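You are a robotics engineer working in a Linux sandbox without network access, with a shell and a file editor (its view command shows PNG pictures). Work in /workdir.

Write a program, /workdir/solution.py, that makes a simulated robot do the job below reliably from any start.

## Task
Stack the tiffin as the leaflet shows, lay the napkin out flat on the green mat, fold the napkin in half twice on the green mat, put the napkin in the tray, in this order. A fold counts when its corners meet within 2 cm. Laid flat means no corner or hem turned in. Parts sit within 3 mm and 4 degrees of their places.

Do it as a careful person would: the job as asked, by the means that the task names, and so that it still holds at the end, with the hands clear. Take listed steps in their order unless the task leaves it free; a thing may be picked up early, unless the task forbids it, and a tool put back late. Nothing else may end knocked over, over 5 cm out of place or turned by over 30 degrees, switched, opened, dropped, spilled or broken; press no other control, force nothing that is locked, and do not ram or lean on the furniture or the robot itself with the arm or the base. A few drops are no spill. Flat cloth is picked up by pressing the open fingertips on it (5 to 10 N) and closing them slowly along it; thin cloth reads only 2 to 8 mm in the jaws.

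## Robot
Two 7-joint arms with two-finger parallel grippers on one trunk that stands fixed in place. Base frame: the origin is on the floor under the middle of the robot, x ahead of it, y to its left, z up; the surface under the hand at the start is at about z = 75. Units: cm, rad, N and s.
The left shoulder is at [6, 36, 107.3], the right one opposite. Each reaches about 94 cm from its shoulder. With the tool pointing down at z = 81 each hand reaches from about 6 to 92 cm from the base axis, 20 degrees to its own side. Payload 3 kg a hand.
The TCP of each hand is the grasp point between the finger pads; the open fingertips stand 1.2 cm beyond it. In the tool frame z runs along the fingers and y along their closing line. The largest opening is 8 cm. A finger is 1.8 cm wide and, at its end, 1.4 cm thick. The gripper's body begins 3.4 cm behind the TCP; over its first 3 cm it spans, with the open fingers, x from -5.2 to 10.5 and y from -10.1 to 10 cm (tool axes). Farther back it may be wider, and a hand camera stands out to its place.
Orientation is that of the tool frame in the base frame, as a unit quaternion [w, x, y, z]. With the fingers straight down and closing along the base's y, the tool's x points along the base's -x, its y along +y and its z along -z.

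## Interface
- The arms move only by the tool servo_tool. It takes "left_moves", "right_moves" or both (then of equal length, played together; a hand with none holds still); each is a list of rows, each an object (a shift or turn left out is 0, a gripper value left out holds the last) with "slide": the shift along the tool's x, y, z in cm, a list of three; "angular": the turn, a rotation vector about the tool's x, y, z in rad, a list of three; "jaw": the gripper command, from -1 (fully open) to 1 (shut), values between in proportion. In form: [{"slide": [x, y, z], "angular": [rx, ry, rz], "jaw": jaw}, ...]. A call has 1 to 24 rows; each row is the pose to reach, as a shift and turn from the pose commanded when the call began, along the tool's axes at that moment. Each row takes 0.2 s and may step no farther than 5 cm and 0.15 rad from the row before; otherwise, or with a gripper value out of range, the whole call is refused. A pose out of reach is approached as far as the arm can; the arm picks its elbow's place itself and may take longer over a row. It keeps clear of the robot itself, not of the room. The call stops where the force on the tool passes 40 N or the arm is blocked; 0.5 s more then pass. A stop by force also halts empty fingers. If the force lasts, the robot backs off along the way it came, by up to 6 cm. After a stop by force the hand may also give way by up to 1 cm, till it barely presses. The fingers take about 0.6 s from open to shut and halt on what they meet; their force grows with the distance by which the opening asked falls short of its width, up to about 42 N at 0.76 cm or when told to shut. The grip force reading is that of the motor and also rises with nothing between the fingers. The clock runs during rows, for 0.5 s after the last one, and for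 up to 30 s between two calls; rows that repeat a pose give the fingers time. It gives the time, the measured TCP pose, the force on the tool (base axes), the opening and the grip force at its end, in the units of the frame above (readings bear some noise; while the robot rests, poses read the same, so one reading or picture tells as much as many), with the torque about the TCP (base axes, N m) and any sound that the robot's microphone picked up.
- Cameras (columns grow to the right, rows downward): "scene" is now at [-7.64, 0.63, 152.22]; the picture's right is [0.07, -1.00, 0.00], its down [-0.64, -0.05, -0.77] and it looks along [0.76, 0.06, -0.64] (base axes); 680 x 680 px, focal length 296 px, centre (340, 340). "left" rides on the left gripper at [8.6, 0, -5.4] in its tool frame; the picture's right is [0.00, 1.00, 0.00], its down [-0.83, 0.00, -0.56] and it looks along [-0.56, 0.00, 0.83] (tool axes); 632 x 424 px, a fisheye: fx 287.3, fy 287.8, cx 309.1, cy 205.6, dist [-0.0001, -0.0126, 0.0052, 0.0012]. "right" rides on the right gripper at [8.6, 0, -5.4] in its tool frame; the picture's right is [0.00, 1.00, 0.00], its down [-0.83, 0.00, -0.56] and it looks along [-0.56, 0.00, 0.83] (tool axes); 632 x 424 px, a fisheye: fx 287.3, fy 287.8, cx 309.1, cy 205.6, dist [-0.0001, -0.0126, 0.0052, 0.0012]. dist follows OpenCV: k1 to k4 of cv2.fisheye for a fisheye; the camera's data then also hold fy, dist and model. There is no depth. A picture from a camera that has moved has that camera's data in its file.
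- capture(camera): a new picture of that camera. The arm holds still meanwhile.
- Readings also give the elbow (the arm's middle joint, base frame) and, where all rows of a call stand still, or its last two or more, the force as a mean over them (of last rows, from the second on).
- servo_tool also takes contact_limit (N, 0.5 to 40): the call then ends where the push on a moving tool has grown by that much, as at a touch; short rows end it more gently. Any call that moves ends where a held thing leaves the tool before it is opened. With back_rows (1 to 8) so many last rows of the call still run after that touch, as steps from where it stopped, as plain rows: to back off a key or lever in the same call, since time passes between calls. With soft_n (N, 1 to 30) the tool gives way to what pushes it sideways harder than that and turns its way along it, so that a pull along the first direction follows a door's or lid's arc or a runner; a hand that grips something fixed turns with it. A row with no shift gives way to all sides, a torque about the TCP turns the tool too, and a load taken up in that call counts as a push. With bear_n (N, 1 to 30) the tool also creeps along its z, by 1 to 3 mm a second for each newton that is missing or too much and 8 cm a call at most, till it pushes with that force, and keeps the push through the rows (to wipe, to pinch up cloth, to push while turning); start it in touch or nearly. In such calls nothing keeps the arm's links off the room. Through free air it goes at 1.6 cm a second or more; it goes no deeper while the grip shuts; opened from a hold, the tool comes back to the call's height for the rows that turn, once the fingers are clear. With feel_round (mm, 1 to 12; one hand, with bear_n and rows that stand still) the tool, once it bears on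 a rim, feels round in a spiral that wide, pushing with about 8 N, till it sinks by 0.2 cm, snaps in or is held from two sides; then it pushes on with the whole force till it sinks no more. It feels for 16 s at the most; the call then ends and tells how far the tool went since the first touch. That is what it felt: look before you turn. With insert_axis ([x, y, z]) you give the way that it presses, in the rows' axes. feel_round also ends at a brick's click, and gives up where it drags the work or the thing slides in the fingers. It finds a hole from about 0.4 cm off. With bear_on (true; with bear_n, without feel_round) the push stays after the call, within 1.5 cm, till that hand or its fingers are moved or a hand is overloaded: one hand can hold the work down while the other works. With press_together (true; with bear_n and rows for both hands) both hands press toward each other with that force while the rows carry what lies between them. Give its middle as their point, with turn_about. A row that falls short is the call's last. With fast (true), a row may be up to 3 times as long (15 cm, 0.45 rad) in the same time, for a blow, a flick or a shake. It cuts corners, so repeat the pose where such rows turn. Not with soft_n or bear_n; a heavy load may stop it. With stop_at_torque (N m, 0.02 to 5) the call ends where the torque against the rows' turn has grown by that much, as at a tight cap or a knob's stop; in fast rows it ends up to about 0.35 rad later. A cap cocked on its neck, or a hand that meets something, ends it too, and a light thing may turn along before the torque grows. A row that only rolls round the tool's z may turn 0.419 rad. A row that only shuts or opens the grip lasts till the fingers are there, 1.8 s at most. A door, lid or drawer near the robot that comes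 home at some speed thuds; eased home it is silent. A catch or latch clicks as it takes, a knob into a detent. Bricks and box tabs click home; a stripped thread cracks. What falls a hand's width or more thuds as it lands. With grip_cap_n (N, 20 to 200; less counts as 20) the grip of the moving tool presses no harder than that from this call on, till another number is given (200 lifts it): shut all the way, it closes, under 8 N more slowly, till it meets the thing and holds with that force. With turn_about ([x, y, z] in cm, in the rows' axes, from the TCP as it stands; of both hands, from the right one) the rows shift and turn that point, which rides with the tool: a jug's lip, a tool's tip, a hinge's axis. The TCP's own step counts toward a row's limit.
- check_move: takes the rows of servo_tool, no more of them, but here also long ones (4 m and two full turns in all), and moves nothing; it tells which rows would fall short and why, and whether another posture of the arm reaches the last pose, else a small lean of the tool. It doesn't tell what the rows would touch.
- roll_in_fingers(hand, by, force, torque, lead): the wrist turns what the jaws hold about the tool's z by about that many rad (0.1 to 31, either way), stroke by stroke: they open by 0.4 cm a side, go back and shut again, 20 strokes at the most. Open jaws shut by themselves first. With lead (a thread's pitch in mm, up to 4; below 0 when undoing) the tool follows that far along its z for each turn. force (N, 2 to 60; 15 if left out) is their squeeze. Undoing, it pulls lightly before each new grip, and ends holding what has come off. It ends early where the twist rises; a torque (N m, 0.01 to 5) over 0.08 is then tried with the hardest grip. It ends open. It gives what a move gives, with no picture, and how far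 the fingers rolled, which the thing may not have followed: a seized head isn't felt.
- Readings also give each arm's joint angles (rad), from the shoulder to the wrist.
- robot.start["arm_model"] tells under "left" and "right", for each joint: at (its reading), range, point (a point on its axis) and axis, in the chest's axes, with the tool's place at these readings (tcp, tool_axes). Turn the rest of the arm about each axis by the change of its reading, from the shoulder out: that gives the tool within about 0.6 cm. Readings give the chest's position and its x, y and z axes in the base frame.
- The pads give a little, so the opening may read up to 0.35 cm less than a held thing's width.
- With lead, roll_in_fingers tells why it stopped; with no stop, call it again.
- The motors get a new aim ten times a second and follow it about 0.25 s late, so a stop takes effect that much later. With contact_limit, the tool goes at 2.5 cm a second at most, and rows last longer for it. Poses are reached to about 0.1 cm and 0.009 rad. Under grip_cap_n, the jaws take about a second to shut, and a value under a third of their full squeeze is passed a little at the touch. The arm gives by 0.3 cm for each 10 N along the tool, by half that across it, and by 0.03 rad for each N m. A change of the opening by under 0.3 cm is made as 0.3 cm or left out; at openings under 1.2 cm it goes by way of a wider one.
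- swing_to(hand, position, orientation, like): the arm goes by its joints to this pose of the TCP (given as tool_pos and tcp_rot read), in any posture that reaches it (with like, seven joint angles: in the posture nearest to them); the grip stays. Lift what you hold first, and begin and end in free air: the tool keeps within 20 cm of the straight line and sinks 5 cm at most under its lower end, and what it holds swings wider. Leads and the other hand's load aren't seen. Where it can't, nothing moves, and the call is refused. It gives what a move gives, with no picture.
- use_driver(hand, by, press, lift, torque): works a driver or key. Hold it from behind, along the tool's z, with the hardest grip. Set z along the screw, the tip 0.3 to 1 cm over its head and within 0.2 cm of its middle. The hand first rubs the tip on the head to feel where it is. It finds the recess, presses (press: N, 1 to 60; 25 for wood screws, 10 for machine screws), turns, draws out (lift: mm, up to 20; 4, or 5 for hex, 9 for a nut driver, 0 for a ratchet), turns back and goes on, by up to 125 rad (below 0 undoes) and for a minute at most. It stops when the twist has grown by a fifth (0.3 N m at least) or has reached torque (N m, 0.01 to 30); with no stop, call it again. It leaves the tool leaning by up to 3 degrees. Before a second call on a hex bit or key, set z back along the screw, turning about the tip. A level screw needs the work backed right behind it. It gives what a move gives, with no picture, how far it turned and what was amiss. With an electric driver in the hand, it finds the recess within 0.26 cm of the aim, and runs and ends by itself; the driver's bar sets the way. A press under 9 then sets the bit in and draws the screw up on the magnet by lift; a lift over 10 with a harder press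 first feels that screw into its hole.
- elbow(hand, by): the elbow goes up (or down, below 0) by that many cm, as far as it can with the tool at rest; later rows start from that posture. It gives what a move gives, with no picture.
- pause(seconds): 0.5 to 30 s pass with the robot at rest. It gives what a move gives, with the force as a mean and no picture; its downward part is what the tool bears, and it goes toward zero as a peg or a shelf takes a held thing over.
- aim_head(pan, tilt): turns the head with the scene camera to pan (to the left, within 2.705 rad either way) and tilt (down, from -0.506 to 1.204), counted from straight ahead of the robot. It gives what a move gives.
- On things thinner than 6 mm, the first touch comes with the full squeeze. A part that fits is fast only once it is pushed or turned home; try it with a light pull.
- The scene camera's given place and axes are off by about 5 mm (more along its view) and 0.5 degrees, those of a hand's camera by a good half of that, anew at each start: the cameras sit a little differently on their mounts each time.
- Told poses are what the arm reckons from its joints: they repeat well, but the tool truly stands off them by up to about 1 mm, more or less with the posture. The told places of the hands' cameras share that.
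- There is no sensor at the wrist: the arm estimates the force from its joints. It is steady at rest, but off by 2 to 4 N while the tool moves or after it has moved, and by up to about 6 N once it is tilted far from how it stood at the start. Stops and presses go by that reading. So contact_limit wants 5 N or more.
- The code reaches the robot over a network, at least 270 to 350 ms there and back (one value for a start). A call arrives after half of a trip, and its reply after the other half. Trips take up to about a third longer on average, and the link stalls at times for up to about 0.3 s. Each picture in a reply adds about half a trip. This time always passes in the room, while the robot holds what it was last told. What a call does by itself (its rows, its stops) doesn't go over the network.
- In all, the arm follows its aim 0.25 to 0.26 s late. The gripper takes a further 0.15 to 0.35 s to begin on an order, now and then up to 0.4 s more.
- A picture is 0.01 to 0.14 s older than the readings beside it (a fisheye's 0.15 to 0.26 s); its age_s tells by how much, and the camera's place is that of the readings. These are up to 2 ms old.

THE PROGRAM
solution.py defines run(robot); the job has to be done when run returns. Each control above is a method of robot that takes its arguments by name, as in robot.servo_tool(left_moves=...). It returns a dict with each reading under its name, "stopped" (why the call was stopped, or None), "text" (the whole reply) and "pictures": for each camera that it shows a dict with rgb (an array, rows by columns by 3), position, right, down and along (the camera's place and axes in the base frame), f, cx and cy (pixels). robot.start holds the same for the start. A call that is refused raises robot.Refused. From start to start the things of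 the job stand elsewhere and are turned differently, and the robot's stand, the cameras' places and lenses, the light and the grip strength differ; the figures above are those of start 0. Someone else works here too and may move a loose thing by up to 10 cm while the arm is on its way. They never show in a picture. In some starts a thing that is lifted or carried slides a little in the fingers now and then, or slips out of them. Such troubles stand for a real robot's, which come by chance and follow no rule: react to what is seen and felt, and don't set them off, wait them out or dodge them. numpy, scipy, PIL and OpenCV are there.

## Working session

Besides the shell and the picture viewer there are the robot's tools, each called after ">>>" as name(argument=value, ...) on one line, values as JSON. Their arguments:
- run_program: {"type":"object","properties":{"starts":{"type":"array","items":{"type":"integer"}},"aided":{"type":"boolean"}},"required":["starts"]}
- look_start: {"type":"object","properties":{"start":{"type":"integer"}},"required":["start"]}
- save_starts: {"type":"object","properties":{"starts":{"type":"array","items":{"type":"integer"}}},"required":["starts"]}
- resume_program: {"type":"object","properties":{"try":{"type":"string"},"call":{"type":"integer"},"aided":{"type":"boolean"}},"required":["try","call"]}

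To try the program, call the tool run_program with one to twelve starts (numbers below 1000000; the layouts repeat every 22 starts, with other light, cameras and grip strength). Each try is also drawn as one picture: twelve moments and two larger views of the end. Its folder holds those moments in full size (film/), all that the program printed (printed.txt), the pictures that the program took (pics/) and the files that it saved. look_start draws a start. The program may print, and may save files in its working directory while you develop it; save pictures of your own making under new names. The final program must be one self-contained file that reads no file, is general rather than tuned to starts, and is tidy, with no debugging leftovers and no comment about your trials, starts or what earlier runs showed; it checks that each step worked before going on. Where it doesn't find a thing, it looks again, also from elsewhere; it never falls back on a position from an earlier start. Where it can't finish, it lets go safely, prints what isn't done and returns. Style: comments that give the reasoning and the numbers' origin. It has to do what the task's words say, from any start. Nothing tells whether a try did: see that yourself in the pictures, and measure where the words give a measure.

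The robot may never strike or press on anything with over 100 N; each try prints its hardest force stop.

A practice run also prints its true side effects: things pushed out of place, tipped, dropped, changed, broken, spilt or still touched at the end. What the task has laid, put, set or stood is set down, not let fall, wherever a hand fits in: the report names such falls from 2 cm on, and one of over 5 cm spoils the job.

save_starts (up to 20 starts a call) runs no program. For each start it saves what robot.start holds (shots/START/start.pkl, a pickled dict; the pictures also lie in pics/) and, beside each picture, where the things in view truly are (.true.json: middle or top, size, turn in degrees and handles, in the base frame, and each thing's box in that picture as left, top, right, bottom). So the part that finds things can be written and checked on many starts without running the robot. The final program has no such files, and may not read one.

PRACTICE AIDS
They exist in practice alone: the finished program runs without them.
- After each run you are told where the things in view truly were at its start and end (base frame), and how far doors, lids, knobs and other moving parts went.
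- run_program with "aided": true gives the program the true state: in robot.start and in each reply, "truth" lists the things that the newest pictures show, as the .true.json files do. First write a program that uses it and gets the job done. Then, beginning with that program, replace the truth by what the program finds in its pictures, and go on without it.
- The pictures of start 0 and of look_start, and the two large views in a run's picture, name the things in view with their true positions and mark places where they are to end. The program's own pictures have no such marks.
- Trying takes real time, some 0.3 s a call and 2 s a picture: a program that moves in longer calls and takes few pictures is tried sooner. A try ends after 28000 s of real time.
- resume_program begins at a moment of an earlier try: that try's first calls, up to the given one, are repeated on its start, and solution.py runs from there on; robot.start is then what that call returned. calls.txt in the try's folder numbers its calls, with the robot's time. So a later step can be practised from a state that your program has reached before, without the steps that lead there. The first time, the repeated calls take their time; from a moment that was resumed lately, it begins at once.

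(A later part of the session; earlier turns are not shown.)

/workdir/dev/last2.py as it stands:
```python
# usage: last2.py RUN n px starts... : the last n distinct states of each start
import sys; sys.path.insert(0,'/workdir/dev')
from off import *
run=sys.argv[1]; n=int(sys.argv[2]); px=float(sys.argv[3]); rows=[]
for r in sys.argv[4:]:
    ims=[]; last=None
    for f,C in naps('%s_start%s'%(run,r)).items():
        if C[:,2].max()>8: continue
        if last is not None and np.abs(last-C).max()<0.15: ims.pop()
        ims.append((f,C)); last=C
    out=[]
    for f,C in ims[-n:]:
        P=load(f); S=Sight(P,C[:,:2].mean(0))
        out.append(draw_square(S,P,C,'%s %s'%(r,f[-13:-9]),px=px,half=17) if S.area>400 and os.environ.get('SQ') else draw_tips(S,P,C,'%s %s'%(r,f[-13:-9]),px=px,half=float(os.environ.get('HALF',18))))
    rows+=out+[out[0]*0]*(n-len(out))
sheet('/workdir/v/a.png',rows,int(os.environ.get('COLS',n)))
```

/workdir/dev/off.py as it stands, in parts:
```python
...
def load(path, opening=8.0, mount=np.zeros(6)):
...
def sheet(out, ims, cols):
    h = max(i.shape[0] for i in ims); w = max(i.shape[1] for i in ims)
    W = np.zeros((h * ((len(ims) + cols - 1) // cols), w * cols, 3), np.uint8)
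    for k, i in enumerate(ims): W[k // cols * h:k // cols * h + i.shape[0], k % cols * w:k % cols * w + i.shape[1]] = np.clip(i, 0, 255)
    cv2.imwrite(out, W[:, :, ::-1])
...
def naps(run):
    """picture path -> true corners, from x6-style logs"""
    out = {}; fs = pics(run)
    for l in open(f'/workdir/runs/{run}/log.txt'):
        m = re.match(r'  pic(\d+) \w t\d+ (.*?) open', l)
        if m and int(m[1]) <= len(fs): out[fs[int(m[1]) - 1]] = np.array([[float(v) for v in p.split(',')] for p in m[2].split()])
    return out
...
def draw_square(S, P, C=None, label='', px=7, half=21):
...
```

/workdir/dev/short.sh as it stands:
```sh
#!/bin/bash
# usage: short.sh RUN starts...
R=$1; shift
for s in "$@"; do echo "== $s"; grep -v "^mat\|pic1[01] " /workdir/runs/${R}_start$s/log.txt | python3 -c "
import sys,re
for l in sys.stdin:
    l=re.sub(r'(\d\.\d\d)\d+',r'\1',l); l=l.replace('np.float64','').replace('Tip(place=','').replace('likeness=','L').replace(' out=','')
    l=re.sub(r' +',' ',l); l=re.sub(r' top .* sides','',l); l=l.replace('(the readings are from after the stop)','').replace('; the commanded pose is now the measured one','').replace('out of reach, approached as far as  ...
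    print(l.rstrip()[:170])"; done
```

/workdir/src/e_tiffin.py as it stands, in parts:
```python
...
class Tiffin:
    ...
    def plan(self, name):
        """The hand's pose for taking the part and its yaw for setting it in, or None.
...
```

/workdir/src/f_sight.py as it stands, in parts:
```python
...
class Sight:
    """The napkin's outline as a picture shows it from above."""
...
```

View /workdir/v/a.png

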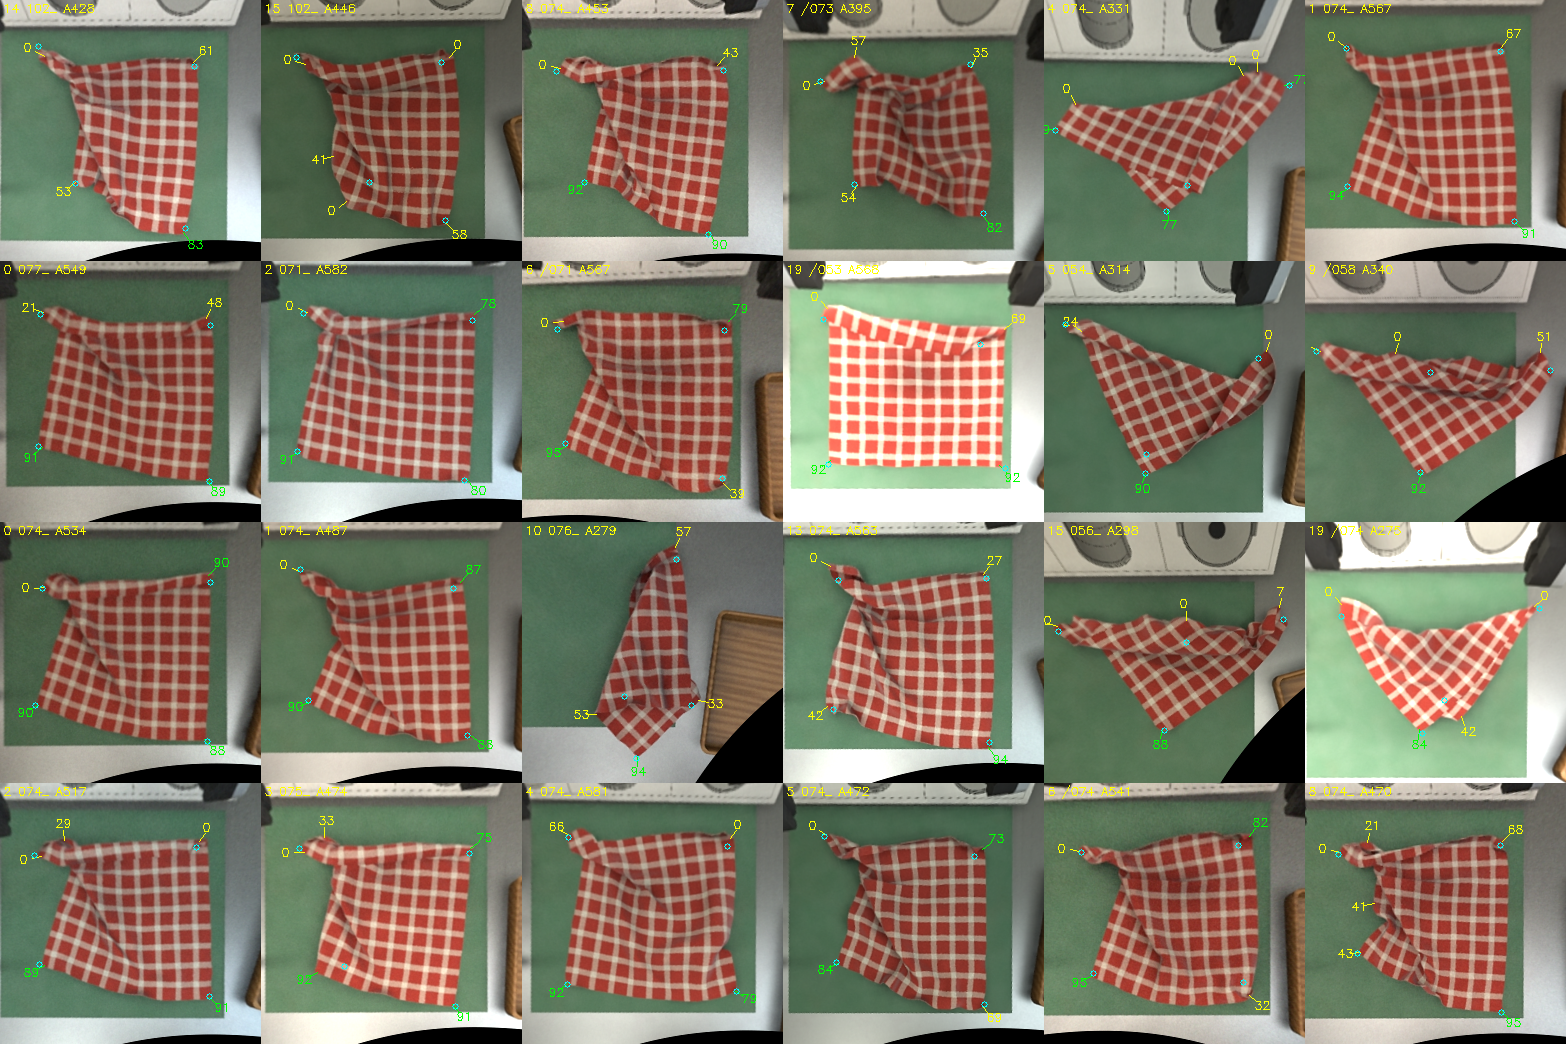

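```bash
cd /workdir && dev/short.sh 059 5 9 1 19 | grep -v "pic[123] \|tight\|gather True\|lay True" | cut -c1-170; grep -h "second\|!!" runs/056_start15/log.txt runs/056_start19/log.txt | cut -c1-220
```

```text
== 5
> open_up
tip right ([ 82.94 -24.12] [-0.77 0.63] 0.79)
tips 237.87 ((0.69 0.0) (31.67 0.0))
second ([69.43 8.72] [0.5 0.87] 0.0) [68.01 6.67 76.55 0.69 0. 0. ] 3.0
 pic4 r t87 73.9,-14.0,3.1 56.2,3.5,0.1 76.4,16.1,2.6 59.2,3.3,0.6 open 0.41 [25.1 23.9 21.5 22.8] max 30.2
tips 266.0 ((21.6 0.71) (26.75 0.0) (15.62 0.0) (2.5 0.78))
second ([56.18 3. ] [-0.98 0.18] 0.71) [58.87 2.96 76.55 0.46 0. 0. ] 4.5
 !! 91.1 ['right hand OOR: row 4 (row 4: the arm would meet the other arm; short by 2.4 cm and 0.07 rad)']
 . gather False (0.23 5.36)
 pic5 r t109 74.0,-14.0,3.1 56.2,3.5,0.1 79.2,15.7,0.5 59.2,3.3,0.6 open 0.46 [25.1 26. 23.5 22.9] max 30.3
== 9
> open_up
tip right ([ 83.3 -14.38] [-0.77 0.64] 0.78)
tips 232.65 ((3.47 0.0) (1.97 0.46) (19.93 0.0) (23.25 0.88) (14.88 0.0) (11.71 0.28))
second ([57.96 9.02] [0.85 0.53] 0.88) [56.52 6.56 76.55 0.47 0. 0. ] 4.28
 pic4 r t91 73.7,-10.8,-0.1 73.3,7.7,0.1 77.0,24.9,1.8 58.0,9.2,0.1 open 0.46 [18.5 17.7 24.7 25.4] max 35.9
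tips 296.2 ((21.98 0.85) (33.01 0.0) (30.86 0.24) (8.38 0.0) (6.22 0.71))
second ([58.3 9. ] [-0.98 0.18] 0.85) [61.1 9.32 76.55 0.67 0. 0. ] 4.5
 !! 94.8 ['right hand OOR: row 6 (row 6: the arm would meet the other arm; short by 0.6 cm and 0.01 rad)']
 . gather False (0.23 5.39)
 pic5 l t113 73.7,-10.8,-0.1 73.3,7.7,0.1 76.6,25.3,0.1 58.0,9.2,0.1 open 0.48 [18.5 17.9 24.6 25.4] max 36.2
 pic6 l t116 73.7,-10.8,-0.1 73.3,7.7,0.1 76.6,25.3,0.1 58.0,9.2,0.1 open 0.48 [18.5 17.9 24.6 25.4] max 36.2
== 1
> open_up
tip right ([ 83.01 -34.16] [-0.8 0.6] 0.79)
tips 229.52 ((1.96 0.0) (6.06 0.45) (20.01 0.0) (25.14 0.89) (20.56 0.0) (20.44 0.0) (7.82 0.0) (3.2 0.0))
second ([68.72 -5.31] [0.65 0.76] 0.89) [66.68 -6.61 76.55 0.7 0. 0. ] 4.13
 pic4 r t88 76.4,-29.2,-0.1 60.7,-15.1,0.2 76.5,4.8,1.9 56.6,-12.0,0.1 open 0.45 [21.1 25.5 26.1 26.2] max 34.1
tips 337.49 ((23.8 0.86) (31.62 0.54) (27.89 0.58) (1.39 0.17))
second ([ 56.55 -11.88] [-1. 0.02] 0.86) [ 59.04 -11.19 76.55 0.65 0. 0. ] 4.5
 pic5 r t149 51.0,-22.6,0.4 56.4,3.1,0.1 77.5,3.2,1.1 77.1,-20.5,1.3 open 0.76 [26.3 21.1 23.7 26.2] max 37.0
draw_home {'left': ([56.18, 2.88]), 'right': ([ 50.68, -22.75])} {'left': (6.7), 'right': (6.7)}
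 !! 163.7 ['stopped in row 6 (right hand): the force on the tool passed its limit at 40 N ']
 !! 166.1 ['stopped in row 9 (right hand): the force on the tool passed its limit at 40 N ']
 pic6 r t214 52.5,-21.7,0.3 51.5,4.7,0.1 78.1,6.1,0.1 76.2,-21.1,1.3 open 0.87 [26.4 26.6 27.3 23.7] max 37.8
square 662.89 0.91 0.47 [3.33 1.96 0.71 0.75] 42.26
stroke 9 3.33 [ 53.8 -10.88] [-0.72 -0.69]
stroke 11 2.98 [ 53.05 -17.88] [-0.69 0.72]
stroke 4 1.5 [52.42 -2.62] [-1. 0.02]
 pic7 r t274 49.0,-17.7,0.2 50.0,2.7,0.0 76.5,5.7,0.1 74.8,-21.2,1.3 open 0.83 [20.4 26.7 27. 26.1] max 36.1
square 631.27 0.8 0.45 [2.64 4.12 0.91 0.82] 45.27
stroke 14 4.12 [ 48.95 -18.03] [-0.07 -1. ]
stroke 18 2.49 [ 57.45 -19.53] [-0.75 -0.66]
stroke 7 2.41 [51.45 -8.53] [-0.75 -0.66]
 pic8 r t330 50.5,-19.1,0.2 50.0,2.7,0.0 76.5,5.7,0.1 74.8,-21.2,1.3 open 0.82 [21.8 26.7 27. 24.4] max 35.9
GIVEUP time
== 19
> open_up
tip right ([ 75.05 -13.96] [-0.93 0.35] 0.77)
tips 284.17 ((1.87 0.28) (26.56 0.28) (29.36 0.89) (23.84 0.67))
second ([53.9 25.7] [0.19 0.98] 0.67) [53.03 23.21 76.55 0.8 0. 0. ] 4.5
 pic4 r t85 76.3,34.0,1.5 54.5,33.8,0.1 53.8,6.6,0.1 73.0,10.2,0.1 open 0.77 [21.8 27.2 19.5 24.1] max 35.5
tips 517.35 ((33.38 0.94) (25.62 0.55) (6.45 0.62) (5.8 0.81) (20.71 0.85))
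 pic5 l t103 76.8,34.7,0.5 54.5,33.8,0.1 53.8,6.6,0.1 73.0,10.4,0.1 open 0.82 [22.3 27.2 19.6 24.6] max 36.3
draw_home {'left': ([54.92, 33.5 ]), 'right': ([54.18, 7.62])} {'left': (6.7), 'right': (6.7)}
 !! 121.2 ['stopped in row 15 (left hand): the force on the tool passed its limit at 40 N ']
 pic6 l t171 77.0,35.7,0.2 50.4,34.3,0.1 50.8,7.6,0.5 75.0,10.9,2.7 open 0.92 [26.6 26.7 24.5 25. ] max 38.4
square 644.19 0.97 0.14 [1.91 1.38 2.1 1. ] 31.8
stroke 28 2.1 [75.68 10.38] [ 0.73 -0.68]
stroke 4 1.91 [52.55 27.62] [-1. -0.03]
stroke 8 1.63 [52.55 19.5 ] [-1. -0.03]
 pic7 l t231 74.7,36.1,0.2 47.5,33.3,-0.1 49.4,7.6,0.1 75.2,10.1,0.3 open 0.94 [27.3 25.8 25.9 26. ] max 38.1
square 654.58 0.97 0.21 [1.95 0.86 0.91 1.02] 30.04
stroke 4 1.95 [49.94 27.55] [-1. -0.05]
stroke 10 1.79 [50.32 16.05] [-1. -0.05]
 pic8 l t272 74.7,36.1,0.2 47.7,33.1,-0.1 49.6,7.6,0.4 75.3,10.1,0.1 open 0.93 [27.2 25.6 25.8 26. ] max 38.0
square 649.01 0.98 0.42 [1.64 0.28 0.69 0.87] 19.6
stroke 4 1.64 [50.39 27.33] [-1. -0.06]
 pic9 l t294 74.5,36.2,0.3 47.1,33.2,-0.1 49.5,7.4,0.2 75.3,10.1,0.2 open 0.94 [27.6 25.9 25.9 26.1] max 38.1
square 655.95 0.99 0.33 [1.72 0.39 0.83 0.8 ] 23.53
second ([65.59 -1.85] [0.88 0.48] 0.7) [64.26 -4.69 76.55  0.44  0.    0.  ] 4.5
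second ([55.04 24.57] [0.25 0.97] 0.72) [53.7  22.47 76.55  0.74  0.    0.  ] 4.5
second ([54.3  7.5] [-0.73 -0.68] 0.95) [55.46  9.66 76.55  0.87  0.    0.  ] 4.05
```

```bash
cd /workdir && rm -f v/a.png; cat > dev/t17.py <<'E'
import sys; sys.path.insert(0,'/workdir/dev')
from off import *
ims=[]
for f,C in list(naps('059_start19').items())[-4:-1]:
    P=load(f); S=Sight(P,C[:,:2].mean(0))
    ims.append(draw_square(S,P,C,f[-13:-9],px=11,half=18))
    r=np.clip(S.red*400+60,0,255)[::-1,::-1].astype(np.uint8); r=cv2.cvtColor(r,cv2.COLOR_GRAY2RGB)
    for p in S.border:
        i,j=np.round((p-S.plan.origin)/S.plan.cell).astype(int); r[-1-i,-1-j]=(255,0,0)
    ims.append(cv2.resize(r[110:-110,110:-110],(397,397)))
sheet('v/a.png',ims,4)
E
python3 dev/t17.py
```

```text
(no output)
```

View /workdir/v/a.png

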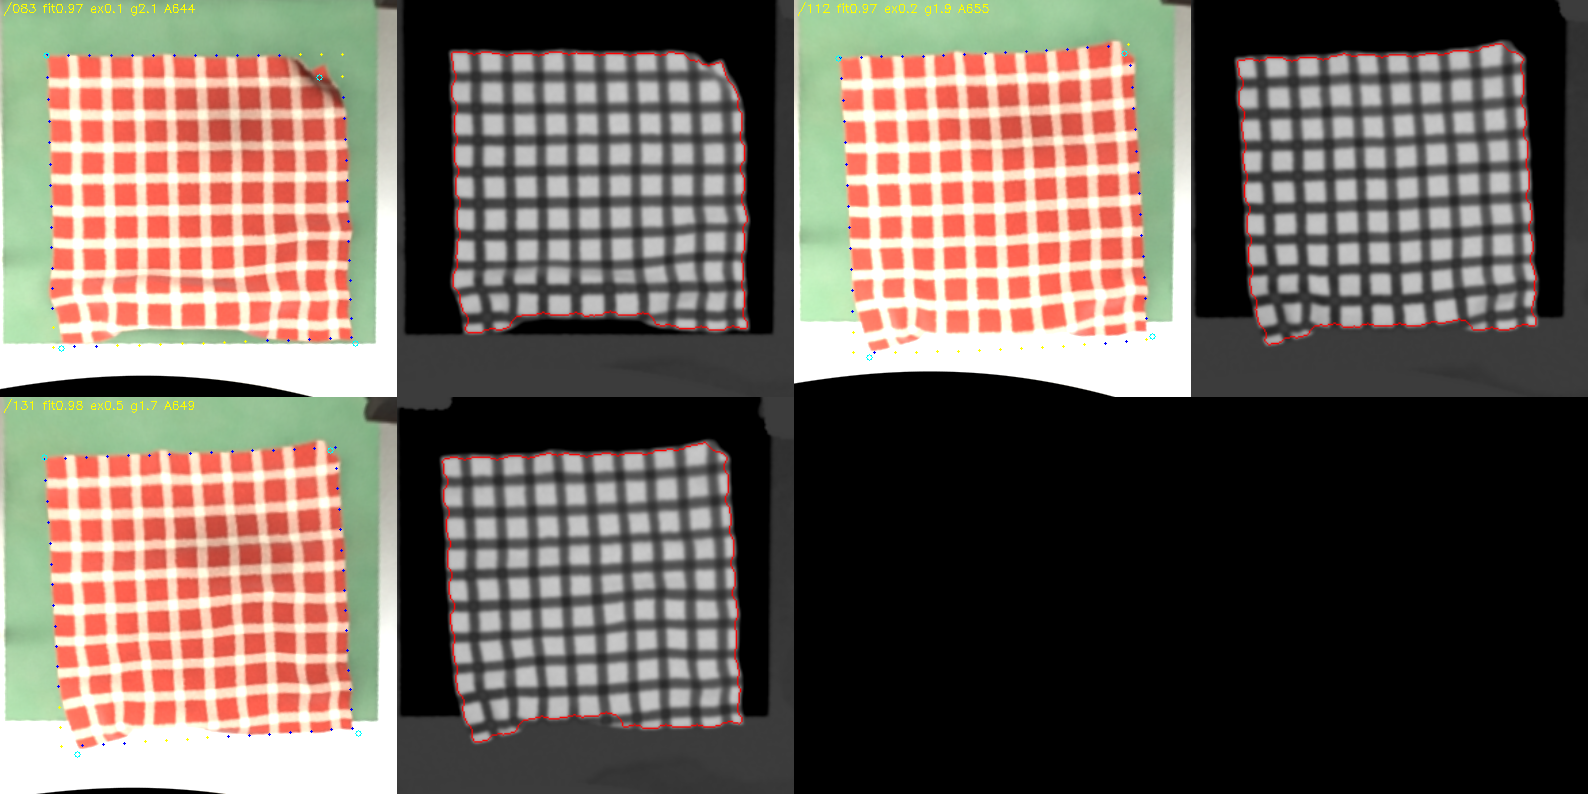

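```bash
cd /workdir && rm -f v/a.png; SQ=1 COLS=4 python3 dev/last2.py 059 4 11 1 8; ls runs/059_start19/film runs/059_start1/film
```

```text
runs/059_start1/film:
00_0s.png
01_20s.png
02_40s.png
03_71s.png
04_89s.png
05_109s.png
06_132s.png
07_158s.png
08_191s.png
09_247s.png
10_289s.png
11_331s.png

runs/059_start19/film:
00_0s.png
01_18s.png
02_42s.png
03_55s.png
04_74s.png
05_100s.png
06_126s.png
07_155s.png
08_188s.png
09_214s.png
10_255s.png
11_295s.png
```

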